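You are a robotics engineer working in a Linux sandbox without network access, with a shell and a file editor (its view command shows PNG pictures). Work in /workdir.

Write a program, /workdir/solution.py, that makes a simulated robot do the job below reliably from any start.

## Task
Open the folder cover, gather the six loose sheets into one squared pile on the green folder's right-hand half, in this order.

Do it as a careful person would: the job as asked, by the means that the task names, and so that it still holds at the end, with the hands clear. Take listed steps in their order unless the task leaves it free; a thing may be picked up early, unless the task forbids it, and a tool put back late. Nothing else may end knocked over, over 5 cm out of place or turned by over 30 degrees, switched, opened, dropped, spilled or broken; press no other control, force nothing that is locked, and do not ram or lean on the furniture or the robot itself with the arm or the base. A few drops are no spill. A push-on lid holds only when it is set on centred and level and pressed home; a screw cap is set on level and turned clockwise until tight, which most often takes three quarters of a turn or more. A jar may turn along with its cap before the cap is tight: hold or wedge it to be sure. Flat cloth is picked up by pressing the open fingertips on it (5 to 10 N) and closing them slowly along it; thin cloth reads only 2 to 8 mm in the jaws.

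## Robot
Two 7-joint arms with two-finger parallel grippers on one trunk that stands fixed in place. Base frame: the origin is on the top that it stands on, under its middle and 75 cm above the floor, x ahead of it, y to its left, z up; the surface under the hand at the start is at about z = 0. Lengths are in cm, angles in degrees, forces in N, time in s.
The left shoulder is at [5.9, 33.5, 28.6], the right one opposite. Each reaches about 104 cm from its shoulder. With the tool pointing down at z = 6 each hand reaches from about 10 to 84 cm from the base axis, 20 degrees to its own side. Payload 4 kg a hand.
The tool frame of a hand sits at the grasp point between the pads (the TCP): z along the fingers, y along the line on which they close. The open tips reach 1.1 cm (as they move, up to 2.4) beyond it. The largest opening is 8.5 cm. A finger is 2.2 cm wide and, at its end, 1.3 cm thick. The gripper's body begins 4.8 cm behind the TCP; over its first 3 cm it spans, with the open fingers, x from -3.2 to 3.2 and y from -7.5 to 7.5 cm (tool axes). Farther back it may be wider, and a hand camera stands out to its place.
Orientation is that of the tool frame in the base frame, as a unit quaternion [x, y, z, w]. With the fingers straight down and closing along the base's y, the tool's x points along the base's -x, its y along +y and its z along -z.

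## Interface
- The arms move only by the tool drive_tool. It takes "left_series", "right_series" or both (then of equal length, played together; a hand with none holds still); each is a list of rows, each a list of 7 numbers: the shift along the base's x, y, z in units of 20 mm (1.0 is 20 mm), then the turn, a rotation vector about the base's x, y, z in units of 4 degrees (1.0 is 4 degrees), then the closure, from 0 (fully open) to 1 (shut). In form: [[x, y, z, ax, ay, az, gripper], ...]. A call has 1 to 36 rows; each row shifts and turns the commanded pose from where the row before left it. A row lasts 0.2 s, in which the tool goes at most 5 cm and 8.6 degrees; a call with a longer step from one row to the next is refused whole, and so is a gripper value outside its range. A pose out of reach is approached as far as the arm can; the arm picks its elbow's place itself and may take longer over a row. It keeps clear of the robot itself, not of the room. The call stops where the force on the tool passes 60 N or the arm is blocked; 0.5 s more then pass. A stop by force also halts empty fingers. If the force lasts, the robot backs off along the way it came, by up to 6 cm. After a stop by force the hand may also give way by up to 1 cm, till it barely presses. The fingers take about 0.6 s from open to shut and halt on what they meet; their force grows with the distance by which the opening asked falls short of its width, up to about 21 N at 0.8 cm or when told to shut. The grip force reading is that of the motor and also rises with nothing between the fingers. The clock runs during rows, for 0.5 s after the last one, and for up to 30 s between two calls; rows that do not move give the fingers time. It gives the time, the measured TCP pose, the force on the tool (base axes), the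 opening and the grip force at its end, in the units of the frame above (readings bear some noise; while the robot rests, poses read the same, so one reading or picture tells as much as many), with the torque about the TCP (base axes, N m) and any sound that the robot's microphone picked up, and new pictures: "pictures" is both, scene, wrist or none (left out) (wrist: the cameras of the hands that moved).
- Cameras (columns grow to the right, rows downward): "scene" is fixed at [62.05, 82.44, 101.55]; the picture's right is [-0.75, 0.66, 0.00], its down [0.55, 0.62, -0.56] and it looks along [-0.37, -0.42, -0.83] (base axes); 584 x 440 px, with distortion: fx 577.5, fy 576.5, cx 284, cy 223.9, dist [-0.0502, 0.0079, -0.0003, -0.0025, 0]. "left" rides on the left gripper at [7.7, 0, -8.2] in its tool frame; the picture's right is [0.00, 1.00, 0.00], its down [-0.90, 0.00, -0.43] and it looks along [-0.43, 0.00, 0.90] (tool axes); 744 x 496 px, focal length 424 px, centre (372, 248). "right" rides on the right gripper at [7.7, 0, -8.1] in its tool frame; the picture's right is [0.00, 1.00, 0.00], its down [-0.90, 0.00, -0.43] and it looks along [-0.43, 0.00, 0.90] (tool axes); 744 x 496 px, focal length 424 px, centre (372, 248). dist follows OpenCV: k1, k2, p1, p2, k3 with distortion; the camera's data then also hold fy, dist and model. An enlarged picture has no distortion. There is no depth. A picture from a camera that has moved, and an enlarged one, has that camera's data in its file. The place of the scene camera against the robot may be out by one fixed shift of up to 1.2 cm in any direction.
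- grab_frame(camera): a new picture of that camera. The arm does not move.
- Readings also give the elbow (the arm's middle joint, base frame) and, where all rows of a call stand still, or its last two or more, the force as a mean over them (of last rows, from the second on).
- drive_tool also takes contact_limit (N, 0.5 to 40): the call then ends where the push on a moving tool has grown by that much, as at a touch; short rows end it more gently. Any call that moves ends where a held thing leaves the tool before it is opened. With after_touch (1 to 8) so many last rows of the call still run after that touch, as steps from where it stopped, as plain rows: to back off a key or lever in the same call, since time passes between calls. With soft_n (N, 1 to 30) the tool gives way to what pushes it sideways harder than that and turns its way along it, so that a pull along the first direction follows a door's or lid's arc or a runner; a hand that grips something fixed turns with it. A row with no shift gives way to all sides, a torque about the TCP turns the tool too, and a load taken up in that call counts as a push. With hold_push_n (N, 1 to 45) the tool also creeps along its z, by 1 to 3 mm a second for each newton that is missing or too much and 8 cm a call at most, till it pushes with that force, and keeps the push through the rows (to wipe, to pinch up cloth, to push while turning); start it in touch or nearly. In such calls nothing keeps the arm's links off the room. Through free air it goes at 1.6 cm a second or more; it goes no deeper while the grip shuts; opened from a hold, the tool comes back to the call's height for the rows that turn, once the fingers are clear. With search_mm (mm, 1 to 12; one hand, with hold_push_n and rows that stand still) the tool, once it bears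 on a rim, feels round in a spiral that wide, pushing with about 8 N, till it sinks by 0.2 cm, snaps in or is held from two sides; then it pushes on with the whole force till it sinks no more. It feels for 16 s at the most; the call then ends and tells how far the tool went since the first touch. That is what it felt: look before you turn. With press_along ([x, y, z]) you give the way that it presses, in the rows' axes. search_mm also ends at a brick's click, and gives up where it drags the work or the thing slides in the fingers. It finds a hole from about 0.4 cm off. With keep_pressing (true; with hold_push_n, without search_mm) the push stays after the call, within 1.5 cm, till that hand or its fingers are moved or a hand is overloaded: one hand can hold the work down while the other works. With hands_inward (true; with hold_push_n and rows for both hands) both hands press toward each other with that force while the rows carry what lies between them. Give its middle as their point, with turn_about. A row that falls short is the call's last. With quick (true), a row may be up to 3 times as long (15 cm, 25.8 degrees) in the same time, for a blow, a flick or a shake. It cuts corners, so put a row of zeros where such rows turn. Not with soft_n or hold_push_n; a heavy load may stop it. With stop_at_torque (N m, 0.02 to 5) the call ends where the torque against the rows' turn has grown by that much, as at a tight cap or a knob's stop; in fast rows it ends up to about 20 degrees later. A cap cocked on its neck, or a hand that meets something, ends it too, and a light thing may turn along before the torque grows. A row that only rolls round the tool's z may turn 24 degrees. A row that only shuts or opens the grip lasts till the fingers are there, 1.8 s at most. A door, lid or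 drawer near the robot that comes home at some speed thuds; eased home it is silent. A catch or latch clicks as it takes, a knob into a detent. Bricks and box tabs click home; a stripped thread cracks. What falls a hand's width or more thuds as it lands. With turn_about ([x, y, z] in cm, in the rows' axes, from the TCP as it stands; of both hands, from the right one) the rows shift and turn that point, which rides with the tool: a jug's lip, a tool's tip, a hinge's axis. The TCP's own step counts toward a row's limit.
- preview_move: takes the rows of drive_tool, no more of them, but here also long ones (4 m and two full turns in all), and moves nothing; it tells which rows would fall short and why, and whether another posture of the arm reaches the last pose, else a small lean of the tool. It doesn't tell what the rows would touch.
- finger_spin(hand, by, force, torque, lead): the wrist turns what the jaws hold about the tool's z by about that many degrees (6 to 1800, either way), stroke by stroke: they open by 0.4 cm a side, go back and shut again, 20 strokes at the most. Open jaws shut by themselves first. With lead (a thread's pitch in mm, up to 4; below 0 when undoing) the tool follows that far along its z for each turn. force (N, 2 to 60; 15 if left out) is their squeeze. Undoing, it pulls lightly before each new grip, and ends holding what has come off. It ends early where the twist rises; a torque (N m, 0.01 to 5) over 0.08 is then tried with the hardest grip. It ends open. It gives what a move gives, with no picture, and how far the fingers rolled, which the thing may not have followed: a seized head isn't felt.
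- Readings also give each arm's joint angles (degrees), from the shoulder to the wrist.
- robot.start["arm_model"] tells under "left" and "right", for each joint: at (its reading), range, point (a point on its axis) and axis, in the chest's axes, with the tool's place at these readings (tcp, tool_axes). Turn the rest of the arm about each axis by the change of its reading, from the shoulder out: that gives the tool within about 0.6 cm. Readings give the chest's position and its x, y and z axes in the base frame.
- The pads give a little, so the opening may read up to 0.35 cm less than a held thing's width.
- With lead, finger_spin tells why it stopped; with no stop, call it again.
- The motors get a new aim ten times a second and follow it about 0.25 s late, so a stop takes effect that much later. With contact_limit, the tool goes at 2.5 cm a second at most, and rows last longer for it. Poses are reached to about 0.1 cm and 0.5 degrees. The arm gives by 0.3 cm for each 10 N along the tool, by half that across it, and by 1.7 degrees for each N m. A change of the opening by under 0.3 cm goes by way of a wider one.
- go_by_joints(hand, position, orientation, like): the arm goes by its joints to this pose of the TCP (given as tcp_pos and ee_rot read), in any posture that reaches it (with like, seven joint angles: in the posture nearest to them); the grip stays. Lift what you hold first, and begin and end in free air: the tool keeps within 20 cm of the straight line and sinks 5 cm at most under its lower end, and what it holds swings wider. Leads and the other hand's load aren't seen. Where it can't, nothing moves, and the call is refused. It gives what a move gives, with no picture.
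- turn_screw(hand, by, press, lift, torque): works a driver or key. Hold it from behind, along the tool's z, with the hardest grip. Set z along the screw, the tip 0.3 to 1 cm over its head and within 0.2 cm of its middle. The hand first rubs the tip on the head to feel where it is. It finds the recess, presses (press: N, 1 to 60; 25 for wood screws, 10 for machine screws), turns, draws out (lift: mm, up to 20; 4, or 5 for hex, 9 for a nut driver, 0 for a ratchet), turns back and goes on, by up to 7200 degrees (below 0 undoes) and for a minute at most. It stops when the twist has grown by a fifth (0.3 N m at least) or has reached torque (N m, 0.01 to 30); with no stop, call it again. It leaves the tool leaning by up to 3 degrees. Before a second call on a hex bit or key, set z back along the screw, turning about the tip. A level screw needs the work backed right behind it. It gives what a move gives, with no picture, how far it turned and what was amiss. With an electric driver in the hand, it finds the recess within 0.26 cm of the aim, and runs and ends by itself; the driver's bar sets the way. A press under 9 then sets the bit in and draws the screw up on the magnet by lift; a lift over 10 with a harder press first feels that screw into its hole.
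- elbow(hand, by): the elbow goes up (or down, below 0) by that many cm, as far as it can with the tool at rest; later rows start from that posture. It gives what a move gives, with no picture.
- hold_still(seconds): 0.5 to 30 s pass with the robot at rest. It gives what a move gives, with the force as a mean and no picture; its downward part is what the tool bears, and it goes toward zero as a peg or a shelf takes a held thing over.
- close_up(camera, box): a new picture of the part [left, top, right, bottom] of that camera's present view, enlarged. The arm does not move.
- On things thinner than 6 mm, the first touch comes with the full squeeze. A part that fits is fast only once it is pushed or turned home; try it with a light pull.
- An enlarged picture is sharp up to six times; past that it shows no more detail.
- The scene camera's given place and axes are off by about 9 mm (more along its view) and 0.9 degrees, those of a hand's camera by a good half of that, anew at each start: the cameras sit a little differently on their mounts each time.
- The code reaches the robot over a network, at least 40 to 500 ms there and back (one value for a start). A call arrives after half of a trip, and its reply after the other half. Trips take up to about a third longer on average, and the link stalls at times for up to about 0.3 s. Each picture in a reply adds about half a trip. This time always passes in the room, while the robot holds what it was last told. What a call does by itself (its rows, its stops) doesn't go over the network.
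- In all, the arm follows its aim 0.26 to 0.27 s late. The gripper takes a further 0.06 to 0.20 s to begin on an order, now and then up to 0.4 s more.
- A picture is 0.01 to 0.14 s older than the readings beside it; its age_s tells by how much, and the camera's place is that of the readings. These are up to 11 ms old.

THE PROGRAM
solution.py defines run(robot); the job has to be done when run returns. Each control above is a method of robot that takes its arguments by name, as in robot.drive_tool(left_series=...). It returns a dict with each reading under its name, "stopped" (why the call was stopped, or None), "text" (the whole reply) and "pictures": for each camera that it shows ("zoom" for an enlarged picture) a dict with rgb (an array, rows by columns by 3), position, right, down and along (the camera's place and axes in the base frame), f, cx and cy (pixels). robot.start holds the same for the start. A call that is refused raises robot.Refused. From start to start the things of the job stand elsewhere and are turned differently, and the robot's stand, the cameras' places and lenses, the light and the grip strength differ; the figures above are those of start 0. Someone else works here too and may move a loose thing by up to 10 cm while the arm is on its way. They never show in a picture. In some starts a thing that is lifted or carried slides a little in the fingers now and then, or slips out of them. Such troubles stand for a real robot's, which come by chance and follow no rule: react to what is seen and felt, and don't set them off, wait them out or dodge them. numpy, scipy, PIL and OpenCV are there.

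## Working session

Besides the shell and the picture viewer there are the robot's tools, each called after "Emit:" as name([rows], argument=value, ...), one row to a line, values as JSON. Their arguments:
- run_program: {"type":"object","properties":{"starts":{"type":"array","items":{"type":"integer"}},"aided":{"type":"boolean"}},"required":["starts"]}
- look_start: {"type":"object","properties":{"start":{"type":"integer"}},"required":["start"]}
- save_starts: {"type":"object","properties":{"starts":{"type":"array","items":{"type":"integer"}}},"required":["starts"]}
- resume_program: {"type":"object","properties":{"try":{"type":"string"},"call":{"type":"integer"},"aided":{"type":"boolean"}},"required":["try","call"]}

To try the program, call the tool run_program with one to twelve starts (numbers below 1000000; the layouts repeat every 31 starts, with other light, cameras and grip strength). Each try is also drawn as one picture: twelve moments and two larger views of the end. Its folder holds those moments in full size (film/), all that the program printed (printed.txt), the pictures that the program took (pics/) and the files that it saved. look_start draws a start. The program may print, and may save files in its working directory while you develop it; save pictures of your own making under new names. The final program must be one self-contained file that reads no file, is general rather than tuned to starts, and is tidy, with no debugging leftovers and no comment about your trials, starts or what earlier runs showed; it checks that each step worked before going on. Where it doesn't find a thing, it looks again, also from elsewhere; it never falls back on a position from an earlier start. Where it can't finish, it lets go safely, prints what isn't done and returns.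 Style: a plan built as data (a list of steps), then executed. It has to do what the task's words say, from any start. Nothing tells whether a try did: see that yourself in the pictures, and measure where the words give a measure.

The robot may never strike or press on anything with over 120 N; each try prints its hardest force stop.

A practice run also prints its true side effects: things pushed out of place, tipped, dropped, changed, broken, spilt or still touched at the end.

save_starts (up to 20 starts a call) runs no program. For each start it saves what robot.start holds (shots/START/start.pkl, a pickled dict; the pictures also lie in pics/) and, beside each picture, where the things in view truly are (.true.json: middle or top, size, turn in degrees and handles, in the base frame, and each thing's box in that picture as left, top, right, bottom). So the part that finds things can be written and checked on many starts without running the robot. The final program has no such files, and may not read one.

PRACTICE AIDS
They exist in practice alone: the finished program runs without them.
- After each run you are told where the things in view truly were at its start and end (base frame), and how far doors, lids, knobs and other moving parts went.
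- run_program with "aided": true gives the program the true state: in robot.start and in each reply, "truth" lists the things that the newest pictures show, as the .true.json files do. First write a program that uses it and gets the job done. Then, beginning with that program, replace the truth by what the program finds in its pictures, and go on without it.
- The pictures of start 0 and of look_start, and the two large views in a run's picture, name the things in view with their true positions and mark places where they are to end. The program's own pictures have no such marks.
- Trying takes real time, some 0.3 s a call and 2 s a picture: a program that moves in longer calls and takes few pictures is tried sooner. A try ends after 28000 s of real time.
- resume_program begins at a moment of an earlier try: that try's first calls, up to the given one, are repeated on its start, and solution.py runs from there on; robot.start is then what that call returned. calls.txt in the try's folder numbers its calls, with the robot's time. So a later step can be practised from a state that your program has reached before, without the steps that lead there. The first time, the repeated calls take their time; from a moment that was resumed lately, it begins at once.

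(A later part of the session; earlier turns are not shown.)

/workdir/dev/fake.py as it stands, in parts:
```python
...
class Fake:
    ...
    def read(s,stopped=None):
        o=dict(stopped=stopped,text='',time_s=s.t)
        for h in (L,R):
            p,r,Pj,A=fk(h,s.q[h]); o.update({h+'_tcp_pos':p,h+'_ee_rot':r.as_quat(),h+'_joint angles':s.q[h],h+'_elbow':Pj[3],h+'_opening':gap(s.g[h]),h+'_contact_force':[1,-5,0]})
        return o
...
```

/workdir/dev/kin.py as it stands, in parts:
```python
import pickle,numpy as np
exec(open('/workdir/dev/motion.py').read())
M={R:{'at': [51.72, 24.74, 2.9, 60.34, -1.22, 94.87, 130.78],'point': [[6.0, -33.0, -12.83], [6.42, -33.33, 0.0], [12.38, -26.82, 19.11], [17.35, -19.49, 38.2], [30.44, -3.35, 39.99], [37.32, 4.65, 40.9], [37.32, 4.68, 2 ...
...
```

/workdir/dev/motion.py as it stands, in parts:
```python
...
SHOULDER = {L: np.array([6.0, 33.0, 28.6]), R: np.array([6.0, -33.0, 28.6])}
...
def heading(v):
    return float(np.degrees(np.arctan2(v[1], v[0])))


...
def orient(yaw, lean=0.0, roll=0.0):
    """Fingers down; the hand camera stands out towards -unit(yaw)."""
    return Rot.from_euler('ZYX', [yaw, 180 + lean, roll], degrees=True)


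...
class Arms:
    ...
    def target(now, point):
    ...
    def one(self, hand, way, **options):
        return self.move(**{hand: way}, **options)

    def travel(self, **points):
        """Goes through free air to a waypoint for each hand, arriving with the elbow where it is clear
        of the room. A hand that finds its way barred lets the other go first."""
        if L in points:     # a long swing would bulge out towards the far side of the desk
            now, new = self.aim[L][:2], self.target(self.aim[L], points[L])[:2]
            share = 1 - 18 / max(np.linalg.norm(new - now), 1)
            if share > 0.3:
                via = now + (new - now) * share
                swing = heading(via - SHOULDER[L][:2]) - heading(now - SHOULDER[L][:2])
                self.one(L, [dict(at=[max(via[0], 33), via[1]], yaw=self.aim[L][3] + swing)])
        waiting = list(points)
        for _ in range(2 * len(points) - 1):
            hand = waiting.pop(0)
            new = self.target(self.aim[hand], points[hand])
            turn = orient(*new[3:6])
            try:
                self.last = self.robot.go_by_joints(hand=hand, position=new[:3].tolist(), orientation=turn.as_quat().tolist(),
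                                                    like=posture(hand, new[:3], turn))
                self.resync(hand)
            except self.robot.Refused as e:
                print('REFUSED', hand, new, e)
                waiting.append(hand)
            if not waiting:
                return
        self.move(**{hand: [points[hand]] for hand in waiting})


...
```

```bash
cd /workdir && cat dev/work.py
```

```text
SHEET = np.array([29.7, 21.0])
FOLDER = np.array([30.8, 24.5])     # along the spine, across it
FOLDER_YAW = -100.0                  # from spine to free edge, once the folder is in its place
PILE_YAW = 0.0
HOVER = 9.0
UPRIGHT = dict(lean=0, roll=0)
SIDES = ((R, -1), (L, 1))
P = dict(first=(12, 5, 1), second=(0,), narrow=0.7, step=0.7, force=12, af=12, over=0.15, xover=0.6, lean=2, slow=1, turn=10, rate=0.9, arch=14.1, carry=6, under=True, drag=4, grab=(2, 4), inset=4.5)


class Job:
    def __init__(self, robot):
        self.arms = Arms(robot)
        self.eyes = Eyes(self.arms)
        self.pile_spot = self.base_spot = None

    # ---- small moves
    def rise(self, z=HOVER):
        low = {hand: [dict(z=z)] for hand in (L, R) if self.arms.aim[hand][2] < z - 0.3}
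        if low:
            self.arms.move(**low)

    def park(self):
        self.arms.travel(right=dict(at=[17, 0, 16], yaw=-180, **UPRIGHT)); elb(self.arms, 'parked')

    def land(self, spots, grip=0.0, surface=0.0, force=4):
        """Sets the fingertips of each hand down at its (place, yaw, lean) and lets them bear on the surface."""
        z = tip(grip) + surface
        poses = {hand: dict(at=[*place, HOVER], yaw=yaw, lean=lean, roll=0, grip=grip) for hand, (place, yaw, lean) in spots.items()}
        self.arms.travel(**poses)
        self.arms.move(**{hand: [dict(pose, z=z + 0.8, rows=4), dict(z=z + 0.25, rows=2)] for hand, pose in poses.items()})
        self.slide(force, **{hand: [dict(rows=5)] for hand in spots})

    def slide(self, force, **ways):
        self.arms.move(**ways, hold_push_n=force, press_along=DOWN)

    # ---- making room
    def sweep(self):
        arms = self.arms
        points = self.eyes.paper()
        middle = (points.min(0) + points.max(0)) / 2
        self.pile_spot = np.array([36, np.clip(middle[1] - 4, 5, 10)])
        self.base_spot = self.pile_spot + [-3, 33]
        if arms.last['right_joint angles'][5] < 0:
            arms.travel(right=dict(z=40))
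        spot = self.eyes.paper_end(-1, middle[0])
        hand = L if spot[1] > -12.5 else R
        if hand == L:
            self.park()
        self.land({hand: (spot, -90, 0)}, surface=0.1)
        self.slide(3, **{hand: [dict(at=[self.pile_spot[0] + 2, spot[1] + 11], rows=12)]})
        self.rise()
        shp(arms, 'drawn in')
        points = self.eyes.paper()
        x = points[:, 0].mean()
        if hand == L:
            arms.travel(left=dict(at=[x, 30, HOVER]))
        ends = {hand: self.eyes.paper_end(side, x) for hand, side in SIDES}
        self.land({hand: (ends[hand], -90, 0) for hand in ends}, surface=0.1)
        near = np.array([ends[R][0], np.clip(self.pile_spot[1] - 12, ends[R][1], ends[R][1] + 12)])
        self.slide(3, right=[dict(at=near, rows=22)], left=[dict(at=near + [0, 27])])
        self.rise()
        shp(arms, 'pressed')
        centre, yaw = self.eyes.folder()
        short = self.eyes.paper()[:, 1].max() + 5 - centre[1] + FOLDER / 2 @ abs(unit(yaw))
        if short > 0:
            self.steer_folder(centre, centre + [0, short + 1], 0, None)
        self.align(90, 2.5)

    def steer_folder(self, centre, goal, by, via):
        """Slides the folder to the goal. On the way the hand stirs it round: a sliding thing is easily turned."""
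        out = centre - SHOULDER[L][:2]
        offset = out / np.linalg.norm(out) * np.clip(26.5 - np.linalg.norm(out), 0, 9)
        if np.linalg.norm(offset) > 3:
            by = 0
        by += np.sign(by) * min(6, 2 + abs(by) / 10) * (abs(by) > 4)
        yaw = -150 - by / 2
        self.land({L: (centre + offset, yaw, 0)}, surface=0.45, force=P['turn'])
        offset = Rot.from_euler('z', by, degrees=True).apply([*offset, 0])[:2]
        way = []
        if abs(by) > 4:
            way.append(dict(at=via, rows=int(np.linalg.norm(via - centre) / 1.5) + 2))
            count = int(abs(by) / P['rate'] / 2) + 6
            way += [dict(at=via + [1.5, 3.5] * unit(45 * i), yaw=yaw + by * i / count) for i in range(count + 1)]
            centre = via
        way.append(dict(at=goal + offset, yaw=yaw + by, rows=int(np.linalg.norm(goal - centre) / 1.5) + 3))
        self.slide(P['turn'], left=way)
        self.rise()
        fol(self.arms, 'steered by %.0f' % by)

    def place_folder(self):
        via = np.array([31.5, max(47, self.eyes.paper()[:, 1].max() + 24.5)])
        for _ in range(6):
            centre, yaw = self.eyes.folder()
            by = wrap(FOLDER_YAW - yaw)
            if np.linalg.norm(self.base_spot - centre) < 1.5 and abs(by) <= 4:
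                return
            self.steer_folder(centre, self.base_spot, by, via)

    # ---- the cover
    def open_cover(self, tilt=10):
        arms = self.arms
        centre, yaw = self.eyes.folder()
        out, along = unit(yaw), unit(yaw + 90)
        hinge = centre - out * FOLDER[1] / 2
        grip, near, far = 0.5, -11, 5

        def arc(offset, radius, angle):
            return np.array([*(hinge + along * offset + out * radius * unit(angle)[0]), 0.3 + radius * unit(angle)[1]])

        def lifter(point, tilt, **more):
            return toe(point, yaw, tilt, grip, 1, **more)

        def receiver(radius, angle, grip):
            return dict(at=arc(far, radius, angle), yaw=yaw - 90, grip=grip, roll=np.interp(angle, [70, 90, 150], [20, 0, -22]))

        edge = hinge + out * 25.8 + along * near
        self.land({L: (hinge - out * 2.3 + along * (near + 8), yaw, 0)}, force=5)
        arms.travel(right=lifter([*edge, HOVER - 2], tilt)); elb(arms, 'lifter')
        arms.one(L, [dict(rows=2)], hold_push_n=5, keep_pressing=True)
        hinge = hinge - out * 1.2
        arms.one(R, [lifter([*edge, 0.8], tilt, rows=4), lifter([*edge, 0.3], tilt, rows=2)])
        self.slide(2, right=[dict(rows=5), dict(by=-out * 3.0, rows=14), dict(rows=2)])
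        fol(arms, 'in')
        arms.one(R, [dict(by=[*(-out * 0.1), 1.0], rows=6), dict(rows=2)])
        fol(arms, 'up')
        if arms.force(R)[:2] @ out < 1.5:
            arms.resync(L)
            arms.move([dict(by=[*-out, 8])], [dict(by=[*(out * 2), 6])])
            return False
        point = arms.place(R) + arms.turn(R).apply([0, gap(grip) / 2, tip(grip)])
        hinge = hinge + out * ((point[:2] - hinge) @ out - 23.95)
        for angle, radius, tilt in ((3, 23.55, 16), (5, 23.35, 23), (10, 23.0, 31), (18, 22.6, 36)):
            arms.one(R, [lifter(arc(near, radius, angle), tilt, rows=4)]); elb(arms, 'tilted')
            fol(arms, 'minded')
        arms.resync(L)
        arms.one(L, [dict(by=[*-out, 3]), dict(at=[*(hinge - out * 6 + along * far), 20]),
                     dict(at=[*(hinge - out * 2 + along * far), 34], yaw=yaw - 90, grip=0.3)])
        arms.one(R, [lifter(arc(near, 22.2, angle), 32 + angle / 5) for angle in range(25, 71, 5)]); elb(arms, '70'); fol(arms, '70')
        arms.one(L, [receiver(31, 70, 0.3), receiver(23.5, 70, 0.3), receiver(23.5, 70, 0.55), dict(rows=2)])
        arms.one(R, [dict(by=[*(out * 3.5), 3.5]), dict(by=[*(out * 15), 0], roll=15)])
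        arms.one(L, [receiver(23.5, angle, 0.55) for angle in range(75, 156, 5)]
                 + [toe(arc(far, 22.8, angle), yaw + 180, 22, 0.55, -1) for angle in (163, 168, 172, 175, 177, 178.5)])
        arms.one(L, [dict(by=-out * 1.8, rows=6), dict(by=[0, 0, 6], roll=-10), dict(z=12, roll=0), dict(at=hinge)])
        fol(arms, 'open')
        return True

    # ---- squaring
    def fences(self, centre, axis, half):
        """The hands stand as two fences on either side of the paper, leaning a little towards it."""
        self.land({hand: (centre + side * unit(axis) * (half + 1.1), axis + 90 - 90 * side, -P['lean']) for hand, side in SIDES}, force=6)

    def squeeze(self, axis, stages, force=None):
        """Moves both fences through stages (centre, half of their distance, grip, rows)."""
        ways = {hand: [dict()] for hand in (L, R)}
        before = self.arms.aim[L][6]
        for centre, half, grip, rows in stages:
            for hand, side in SIDES:
                ways[hand].append(dict(at=centre + side * unit(axis) * (half + 1.1), by=[0, 0, tip(grip) - tip(before)], grip=grip, rows=rows))
            before = grip
        self.slide(force or P['force'], **ways)

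    def approach(self, centre, axis, half):
        travel = max(np.linalg.norm(self.arms.place(hand)[:2] - centre - side * unit(axis) * (half + 1.1)) for hand, side in SIDES)
        return [(centre, half, 0, int(travel / P['step']) + 2)]

    def stroke(self, centre, axis, size, slack):
        """The fingers of both fences part along a circle: this turns each sheet to within slack degrees of square."""
        def wide(grip):
            return gap(grip) / 2 + 0.8
        radius = np.hypot((size + wide(0) * unit(slack)[1]) / unit(slack)[0] - P['over'], wide(0))
        grips = np.linspace(P['narrow'], 0, 9)
        halves = np.sqrt(radius ** 2 - np.array([wide(g) for g in grips]) ** 2)
        self.squeeze(axis, [(centre, halves[0] + 0.5, 0, 3)], 4)
        self.arms.move(**{hand: [dict(z=tip(grips[0]) + 0.3, rows=2), dict(grip=grips[0], rows=3), dict(rows=2)] for hand in (L, R)})
        self.squeeze(axis, [(centre, halves[0] + 0.5, grips[0], 5)]
                     + [(centre, half, grip, P['slow']) for half, grip in zip(halves, grips)] + [(centre, halves[-1], 0, 2)])

    def let_go(self, axis, by=1.0):
        self.slide(4, **{hand: [dict(by=side * unit(axis) * by, rows=4)] for hand, side in SIDES})
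        self.rise()

    def extent(self, axis):
        axes = np.array([unit(axis), unit(axis + 90)])
        points = self.eyes.paper() @ axes.T
        across = (points[:, 1].min() + points[:, 1].max()) / 2
        near = points[abs(points[:, 1] - across) < 7, 0]
        return np.array([(near.min() + near.max()) / 2, across]) @ axes, np.ptp(near) / 2

    def align(self, axis, play, slacks=()):
        size = SHEET[int(abs(axis) > 45)] / 2
        centre, half = self.extent(axis)
        self.fences(centre, axis, half + 1.3)
        goal = centre + unit(axis) * np.clip((self.pile_spot - centre) @ unit(axis), -3 - half + size, 3 + half - size)
        half = min(half, size + play) if play > 0 else size + play
        self.squeeze(axis, self.approach(goal, axis, half) + [(goal, half, 0, 2)], P['af']); shp(self.arms, 'closed %d/%.1f' % (axis, play)); hg(self.arms, axis)
        for slack in slacks:
            self.stroke(goal, axis, size, slack); shp(self.arms, 'stroke %d/%d' % (axis, slack)); hg(self.arms, axis)
        self.let_go(axis)
        self.pile = goal

    def square(self):
        self.align(0, 1.8)
        self.align(90, 2.5, P['first'])
        self.align(0, -P['xover'])
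        self.align(90, 1.0, P['second'])
        shp(self.arms, 'free')

    # ---- onto the folder
    def enter(self):
        arms = self.arms
        centre, yaw = self.eyes.base()
        out, along = unit(yaw), unit(yaw + 90)
        corner = centre + out * FOLDER[1] / 2 + along * FOLDER[0] / 2
        u, v = unit(PILE_YAW), unit(PILE_YAW + 90)
        entry = corner - u * (SHEET[0] / 2 - P['inset']) - v * SHEET[1] / 2
        depth = min(3.5, 20.5 * np.tan(np.radians(PILE_YAW - yaw - 90)))
        pile, angle = pilepose(arms)
        self.fences(pile, PILE_YAW, 16.5)
        self.squeeze(PILE_YAW, self.approach(pile, PILE_YAW, 14.85))
        start = pile - u * (14.85 - P['arch'] + 0.1)
        self.squeeze(PILE_YAW, [(start, P['arch'], 0, 6), (start, P['arch'], 0, 2)]); rel(arms, 'arched')
        for shift, tag in ((-1.5, 'near'), (depth, 'entered')):
            self.squeeze(PILE_YAW, self.approach(entry + v * shift, PILE_YAW, P['arch'] + 0.2), P['carry']); rel(arms, tag)
        self.let_go(PILE_YAW, 1.4); rel(arms, 'flat')

    def slip_under(self):
        arms = self.arms
        centre, yaw = self.eyes.base()
        pile, angle = pilepose(arms)
        goal, goal_yaw = pile + unit(angle + 90) * 4.9, angle - 90

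        def spot(centre, yaw):
            return centre - unit(yaw) * 15.5 + unit(yaw + 90) * 3
        arms.travel(left=dict(at=[*spot(centre, yaw), HOVER], yaw=yaw + 180))
        self.land({R: (pile - unit(angle + 90) * 9.2, angle - 90, 0)}, surface=0.3, force=8)
        arms.one(R, [dict(rows=2)], hold_push_n=8, keep_pressing=True)
        self.land({L: (spot(centre, yaw), yaw + 180, 0)}, surface=0.3, force=8)
        first = centre + unit(angle - 90) * 3
        self.slide(10, left=[dict(at=spot(first, yaw), rows=5), dict(at=spot(goal, goal_yaw), yaw=goal_yaw + 180, rows=22), dict()]); rel(arms, 'under')
        arms.resync(R)
        self.rise(); rel(arms, 'released')

    def centre_pile(self, force):
        arms = self.arms
        centre, yaw = self.eyes.base()
        pile, angle = pilepose(arms)

        def spot(c, a):
            return c - unit(a) * P['grab'][0] - unit(a + 90) * P['grab'][1]
        self.land({L: (centre - unit(yaw) * 16.5 + unit(yaw + 90) * 3, yaw + 180, 0)}, surface=0.3, force=8)
        arms.one(L, [dict(rows=2)], hold_push_n=12, keep_pressing=True)
        self.land({R: (spot(pile, angle), angle - 90, 0)}, surface=0.55)
        rows = int(np.linalg.norm(centre - pile) / 0.6) + 3
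        self.slide(force, right=[dict(rows=2), dict(at=spot(centre, yaw + 90), yaw=yaw, rows=rows), dict()])
        arms.resync(L)
        self.rise(); rel(arms, 'dragged')

    def transfer(self):
        self.enter()
        if P['under']:
            self.slip_under()
        self.centre_pile(P['drag'])
        self.centre_pile(P['drag'])
        self.park(); rel(self.arms, 'end')
```

```bash
cd /workdir && cat dev/aid.py dev/truth_eyes.py dev/exp1.py dev/cl.py dev/check.py
```

```text
import builtins,fcntl,time
_LOG=[None]
def print(*a,**k):
    if _LOG[0] is None: builtins.print(*a,**k)
    else:
        with open(_LOG[0],'a') as f: builtins.print(*a,**k,file=f)
def ticket(name='counter'):
    with open('/workdir/dev/'+name,'a+') as f:
        fcntl.flock(f,fcntl.LOCK_EX); f.seek(0); n=len(f.read()); f.write('x')
    return n
def setlog(k): builtins.print('log',k); _LOG[0]='/workdir/dev/log%s.txt'%k; open(_LOG[0],'w').close()
np.set_printoptions(precision=2,suppress=True,linewidth=200)
KNOWN={}
def T(b,name): return KNOWN[name]
def see(b,cam='scene'):
    o=b.robot.grab_frame(camera=cam); b.truth=o.get('truth') or []
    for t in b.truth: KNOWN[t['name']]=t
    return o['pictures'][cam]
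def sheetpose(t):
    c=np.array(t['corners'])[:,:2]; e=[c[1]-c[0]+c[2]-c[3],c[2]-c[1]+c[3]-c[0]]; e=max(e,key=np.linalg.norm)
    return c.mean(0),wrap(heading(e),180)
def papers(b): return [t for t in b.truth if t['name']=='sheet of paper']
def shp(b,tag):
    see(b); print(tag,'t%.0f'%b.last['time_s'],' '.join('(%.2f %.2f a%.1f z%.1f)'%(*sheetpose(t)[0],sheetpose(t)[1],t['top_z']) for t in papers(b)))
def fol(b,tag):
    see(b); c=T(b,'folder cover'); f=T(b,'green folder'); print(tag,'t%.0f'%b.last['time_s'],'cover',c['now'],'base',f['centre'][:2],f['yaw'],f['tilt'],'FL',b.force(L),'FR',b.force(R))
def rel(b,tag):
    see(b); f=T(b,'green folder'); c0=np.array(f['centre'][:2]); a=unit(f['yaw']+90); v=unit(f['yaw']+180); o=[]
    for t in papers(b):
        c,al=sheetpose(t); o.append('(%.2f %.2f a%.1f z%.1f-%.1f)'%((c-c0)@a,(c-c0)@v,(al-f['yaw'])%180-90,np.array(t['corners'])[:,2].min(),t['top_z']))
    print(tag,'t%.0f'%b.last['time_s'],'F',f['centre'][:2],f['yaw'],' '.join(o))
def allcorners(b): return np.array([t['corners'] for t in papers(b)])[...,:2].reshape(-1,2)
def extent(b,na):
    see(b); C=allcorners(b); n=unit(na); t=unit(na+90); u=C@n; v=C@t
    return n*(u.max()+u.min())/2+t*(v.max()+v.min())/2,np.ptp(u)
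def pilepose(b):
    see(b); P=[sheetpose(t) for t in papers(b)]
    return np.mean([p[0] for p in P],0),np.mean([p[1] for p in P])
def folderpose(b):
    see(b); f=T(b,'green folder'); return np.array(f['centre'][:2]),f['yaw']
def elb(b,tag): print('   ',tag,'t%.0f'%b.last['time_s'],'R',b.place(R),np.round(b.last['right_joint angles']),'L',b.place(L),np.round(b.last['left_joint angles']))

def hg(b,axis): print('      half meas %.2f cmd %.2f'%((b.place(L)-b.place(R))[:2]@unit(axis)/2-1.1,(b.aim[L]-b.aim[R])[:2]@unit(axis)/2-1.1),'F',b.force(L),b.force(R))
class Rec:
    def __init__(s,robot,k): s._r=robot; s._f='/workdir/dev/joints%s.txt'%k; open(s._f,'w').close()
    def __getattr__(s,n):
        f=getattr(s._r,n)
        if n not in ('drive_tool','go_by_joints','elbow'): return f
        def g(**k):
            o=f(**k)
            with open(s._f,'a') as h: h.write(' '.join(map(str,[o['time_s'],int(n=='drive_tool'),*o['left_joint angles'],*o['right_joint angles']]))+'\n')
            return o
        return g
class Eyes:
    def __init__(s,arms): s.b=arms
    def folder(s): return folderpose(s.b)
    def base(s): return folderpose(s.b)
    def paper(s):
        see(s.b); cs=[t['corners'] for t in papers(s.b)]
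        if len(cs)<6:
            see(s.b,R); c2=[t['corners'] for t in papers(s.b)]; cs+=c2
        m=np.zeros((400,640),np.uint8)
        for c in cs: cv2.fillConvexPoly(m,np.round((np.array(c)[:,1::-1]+[60,0])*4).astype(np.int32),1)
        s.m=m; return np.argwhere(m)/4-[0,60]
    def paper_end(s,side,x):
        m=s.m.copy(); c,y=s.folder(); q=np.array([c+unit(y)*a*13+unit(y+90)*b*16 for a,b in ((1,1),(1,-1),(-1,-1),(-1,1))])
        cv2.fillConvexPoly(m,np.round((q[:,::-1]+[60,0])*4).astype(np.int32),0)
        p=np.argwhere(cv2.erode(m,np.ones((52,22),np.uint8)))/4-[0,60]
        return p[np.argmax(side*p[:,1]-0.4*abs(p[:,0]-x))]
def trial(j):
    arms=j.arms
    centre,yaw=j.eyes.base(); pile,angle=pilepose(arms)
    u,v=unit(angle),unit(angle+90)
    def spot(c,y): return c-unit(y)*15.5+unit(y+90)*3
    def corner(c,y): return (c+unit(y)*12.25+unit(y+90)*15.4-pile)@np.array([u,v]).T
    def pose(k,y): return pile+k[0]*u+k[1]*v-unit(y)*12.25-unit(y+90)*15.4
    arms.travel(left=dict(at=[*spot(centre,yaw),HOVER],yaw=yaw+180))
    j.land({R:(pile-v*9.2,angle-90,0)},surface=0.3,force=8)
    arms.one(R,[dict(rows=2)],hold_push_n=10,keep_pressing=True)
    j.land({L:(spot(centre,yaw),yaw+180,0)},surface=0.3,force=8)
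    see(arms); C0=np.array([t['corners'] for t in papers(arms)]); k0=corner(centre,yaw); y1=angle-90
    def go(k,y,rows=3):
        j.slide(10,left=[dict(at=spot(pose(k,y),y),yaw=y+180,rows=rows)])
    def state(tag):
        c,y=j.eyes.base(); C=np.array([t['corners'] for t in papers(arms)])
        d=np.linalg.norm((C-C0)[...,:2],axis=2) if C.shape==C0.shape else np.zeros((6,4))
        z=max(t['top_z'] for t in papers(arms))
        return d.max(),'%s k%s y%.0f d%s z%.1f'%(tag,corner(c,y).round(1),y-y1,d.max(1).round(1),z)
    paths=dict(diag=[(k0,yaw),(k0+[0,-3],yaw),(np.array([15.4,-7]),y1)],
               side=[(k0,yaw),(k0+[0,-2],yaw),(np.array([16,k0[1]-3]),yaw),(np.array([16,k0[1]-6]),yaw),(np.array([15.4,-7]),y1)])
    for name in P['order']:
        w=paths[name]; pts=[]
        for (a,ya),(b,yb) in zip(w,w[1:]):
            n=int(np.ceil(np.linalg.norm(b-a)/2)); pts+=[(a+(b-a)*i/n,ya+(yb-ya)*i/n) for i in range(1,n+1)]
        base=state('')[0]; catches=0; prev=w[0]; worst=0
        for k,y in pts:
            go(k,y); d,t=state(name); worst=max(worst,d)
            for side in (1,-1,2):
                if d<base+0.5: break
                catches+=1; print('CATCH',t)
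                if catches==1: j.arms.robot.close_up(camera='scene',box=zoombox(arms,[*(pile+k[0]*u+k[1]*v),0]))
                back=(prev[0]-k)/np.linalg.norm(prev[0]-k); lat=np.array([back[1],-back[0]])*side*1.2
                go(k+back*3,y,4); base,t=state('  back'); print(t)
                j.slide(10,left=[dict(at=spot(pose(q,y),y),yaw=y+180,rows=3) for q in (k+back*3+lat,k+lat,k)]); d,t=state('  again'); print(t)
            prev=(k,y)
            if catches>5: break
        print('TRIAL',name,'catches',catches,'worst %.1f'%worst,state('end')[1])
        if name is P['order'][-1] or catches>5: break
        j.slide(10,left=[dict(at=spot(pose(k,y),y),yaw=y+180,rows=2) for k,y in pts[::-1][1:]+[w[0]]]); print(state('  out')[1])
    arms.resync(R); j.rise(); rel(arms,'released')
def zoombox(arms,p):
    pic=see(arms); d=np.array(p)-pic['position']; x=pic['cx']+pic['f']*(d@pic['right'])/(d@pic['along']); y=pic['cy']+pic['f']*(d@pic['down'])/(d@pic['along'])
    H,W=pic['rgb'].shape[:2]; l=int(np.clip(x-80,0,W-160)); t=int(np.clip(y-60,0,H-120)); return [l,t,l+160,t+120]
# compact log view: spreads instead of all sheets
import sys,re,numpy as np
full=sys.argv[1].split(',') if not sys.argv[1].isdigit() else []
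for k in [a for a in sys.argv[1:] if a.isdigit()]:
    print('=== log',k)
    for l in open('/workdir/dev/log%s.txt'%k):
        l=l.rstrip()
        if l.startswith('    ') and 'half' not in full or l.startswith('BRUSHED') or l.startswith('minded'): continue
        m=re.findall(r'\((-?[\d.]+) (-?[\d.]+) a(-?[\d.]+) z([-\d.]+)\)',l)
        if m and not any(l.startswith(f) for f in full):
            a=np.array([[float(x) for x in r[:3]]+[float(r[3].split('-')[-1])] for r in m])
            print(l[:l.index('(')],'x %.1f+%.2f y %.1f+%.2f a %.1f..%.1f z%.1f'%(a[:,0].min(),np.ptp(a[:,0]),a[:,1].min(),np.ptp(a[:,1]),a[:,2].min(),a[:,2].max(),a[:,3].max()), '' if len(m)==6 else 'n=%d'%len(m))
        else: print(l[:240])
exec(open('/workdir/dev/fake.py').read()); sys.path.insert(0,'/workdir/dev'); from tab import truth
exec(open('/workdir/dev/truth_eyes.py').read()); TE=Eyes
exec(open('/workdir/dev/work.py').read())
def fol(*a): pass
rel=elb=hg=fol
def pilepose(a): return e.cs.mean((0,1))[:2],0
def rel(a,tag):
    if tag in('entered',): e.cs[:,:,:2]+=(a.place(L)+a.place(R))[:2]/2-e.cs.mean((0,1))[:2]
    if tag=='under': e.f=(e.cs.mean((0,1))[:2]+[0,4.9],-90)
def shp(a,tag):
    e.cs=e.cs.copy(); c=e.cs.mean(1)
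    if tag=='drawn in': e.cs[:,:,:2]+=(np.array([[-.7,1.6],[-3,4.7],[-7.3,11],[-6,8],[-2.5,6],[-6,9]]))[:,None]
    if tag=='pressed': e.cs[:,:,1]+=(np.clip(c[:,1],0,a.place(L)[1]-7)-c[:,1])[:,None]
    if tag.startswith('closed 90'): e.cs[:,:,1]+=((a.place(L)[1]+a.place(R)[1])/2-c[:,1])[:,None]
    if tag.startswith('closed 0'): e.cs[:,:,0]+=((a.place(L)[0]+a.place(R)[0])/2-c[:,0])[:,None]
B=[t['corners'] for t in truth(0) if t['name']=='sheet of paper']
class Eyes(TE):
    def folder(s): return s.f
    base=folder
    def paper(s):
        m=np.zeros((400,640),np.uint8)
        for c in s.cs: cv2.fillConvexPoly(m,np.round((np.array(c)[:,1::-1]+[60,0])*4).astype(np.int32),1)
        s.m=m; return np.argwhere(m)/4-[0,60]
def offset(s): return (0,0) if s in (0,25) else (5,-20) if s in (15,26) else (-5,-20) if s==28 else (0,-20) if s in (6,9,10,13,16,19,27) else (5,5)
import os; P.update(eval(os.environ.get('P','{}')))
for s in map(int,sys.argv[1:]):
    off=offset(s); f=Fake(off,pickle.load(open('/workdir/shots/%d/start.pkl'%s,'rb'))); j=Job(f); e=j.eyes; print('start',s,off)
    g=[t for t in truth(s) if t['name']=='green folder'][0]; e.f=(np.array(g['centre'][:2]),g['yaw']); e.cs=np.array(B)+[*off,0]
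    d0=j.steer_folder
    def steer(c,goal,by,via):
        d0(c,goal,by,via); e.f=(goal,e.f[1]+(by if np.linalg.norm(c-SHOULDER[L][:2])>23.5 else 0))
    j.steer_folder=steer
    for name in os.environ.get('ST','sweep,place_folder,open_cover,square,transfer').split(','):
        f.tag=name; getattr(j,name)(); print('   %s t %.0f'%(name,f.t),end=';')
        if 0: e.cs=[np.array([[-19,-15,0],[21,-11,0],[19,15,0],[-21,11,0]])+[*j.pile_spot,0]]
    print(); f.report()
```

```bash
cd /workdir && python - <<'E'
import re
s=open('dev/motion.py').read()
a=s.index("        if L in points:     # a long swing"); b=s.index("        waiting = list(points)")
s=s[:a]+s[b:]
s=s.replace("""            new = self.target(self.aim[hand], points[hand])
            turn = orient(*new[3:6])
            try:""","""            new = self.target(self.aim[hand], points[hand])
            turn = orient(*new[3:6])
            if hand == L:
                self.lead_in(new[:2])
            try:""")
s=s.replace("""    def travel(self, **points):""","""    def lead_in(self, goal):
        \"\"\"Takes the left hand along most of a long way in a line, where a swing would bulge out over the desk.\"\"\"
        now = self.aim[L][:2]
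        share = 1 - 18 / max(np.linalg.norm(goal - now), 1)
        if share > 0.3:
            via = now + (goal - now) * share
            swing = heading(via - SHOULDER[L][:2]) - heading(now - SHOULDER[L][:2])
            self.one(L, [dict(at=[max(via[0], 33), via[1]], yaw=self.aim[L][3] + swing)])

    def travel(self, **points):""")
open('dev/motion.py','w').write(s)
E
ST=sweep,place_folder,open_cover,square,enter python dev/check.py 0 1 9 28
```

```text
start 0 (0, 0)
   sweep t 53;   place_folder t 82;   open_cover t 129;   square t 222;   enter t 244;
   ('sweep', 'r rmon') (1.5, ('upper', [17.0, 0.0, 16.0]))
   ('open_cover', 'arms') (1.5, ('wrist', 'cam', [39.0, 47.0, 22.0], [23.0, 49.0, 26.0]))
   ('square', 'r rmon') (1.4, ('upper', [21.0, 10.0, 1.0]))
   ('square', 'arms') (0.9, ('cam', 'cam', [36.0, 21.0, 1.0], [36.0, -2.0, 1.0]))
   ('square', 'l keyb') (1.7, ('body', [63.0, 10.0, 1.0]))
   ('enter', 'arms') (0.7, ('cam', 'cam', [36.0, 22.0, 9.0], [18.0, 10.0, 9.0]))
   time 244 calls 99
start 1 (5, 5)
   sweep t 56;   place_folder t 80;   open_cover t 126;   square t 221;   enter t 243;
   ('open_cover', 'arms') (1.5, ('wrist', 'cam', [39.0, 48.0, 22.0], [23.0, 49.0, 26.0]))
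   ('open_cover', 'r low') (-0.2, [20.0, 33.0, 10.0])
   ('square', 'arms') (0.9, ('cam', 'cam', [36.0, 21.0, 1.0], [36.0, -1.0, 1.0]))
   ('square', 'l keyb') (1.7, ('body', [68.0, 10.0, 1.0]))
   ('enter', 'arms') (0.7, ('cam', 'cam', [36.0, 22.0, 9.0], [18.0, 10.0, 9.0]))
   time 243 calls 98
start 9 (0, -20)
   sweep t 53;   place_folder t 87;   open_cover t 133;   square t 226;   enter t 249;
   ('open_cover', 'arms') (1.5, ('wrist', 'cam', [39.0, 43.0, 22.0], [23.0, 44.0, 26.0]))
   ('open_cover', 'r low') (0.6, [20.0, 28.0, 10.0])
   ('square', 'arms') (0.9, ('cam', 'cam', [36.0, 16.0, 1.0], [36.0, -6.0, 1.0]))
   ('square', 'l lmon') (0.7, ('body', [63.0, 5.0, 9.0]))
   ('square', 'l keyb') (1.7, ('body', [63.0, 5.0, 1.0]))
   ('enter', 'arms') (1.5, ('cam', 'cam', [36.0, 17.0, 9.0], [18.0, 5.0, 9.0]))
   time 249 calls 101
start 28 (-5, -20)
   sweep t 56;   place_folder t 89;   open_cover t 136;   square t 229;   enter t 251;
   ('sweep', 'r pole') (-0.2, ('upper', [34.0, -8.0, 9.0]))
   ('sweep', 'r joint') (1.2, (np.int64(6), 114, [37.0, 6.0, 40.0]))
   ('open_cover', 'l lmon') (1.3, ('cam', [44.0, 69.0, 14.0]))
   ('open_cover', 'arms') (1.5, ('wrist', 'cam', [39.0, 43.0, 22.0], [23.0, 44.0, 26.0]))
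   ('open_cover', 'r pole') (1.8, ('upper', [20.0, 28.0, 10.0]))
   ('square', 'arms') (0.9, ('cam', 'cam', [36.0, 16.0, 1.0], [36.0, -6.0, 1.0]))
   ('square', 'l lmon') (-0.3, ('body', [58.0, 5.0, 9.0]))
   ('square', 'l keyb') (1.7, ('body', [58.0, 5.0, 1.0]))
   ('enter', 'arms') (1.7, ('cam', 'cam', [36.0, 17.0, 9.0], [18.0, 5.0, 9.0]))
   time 251 calls 102
```

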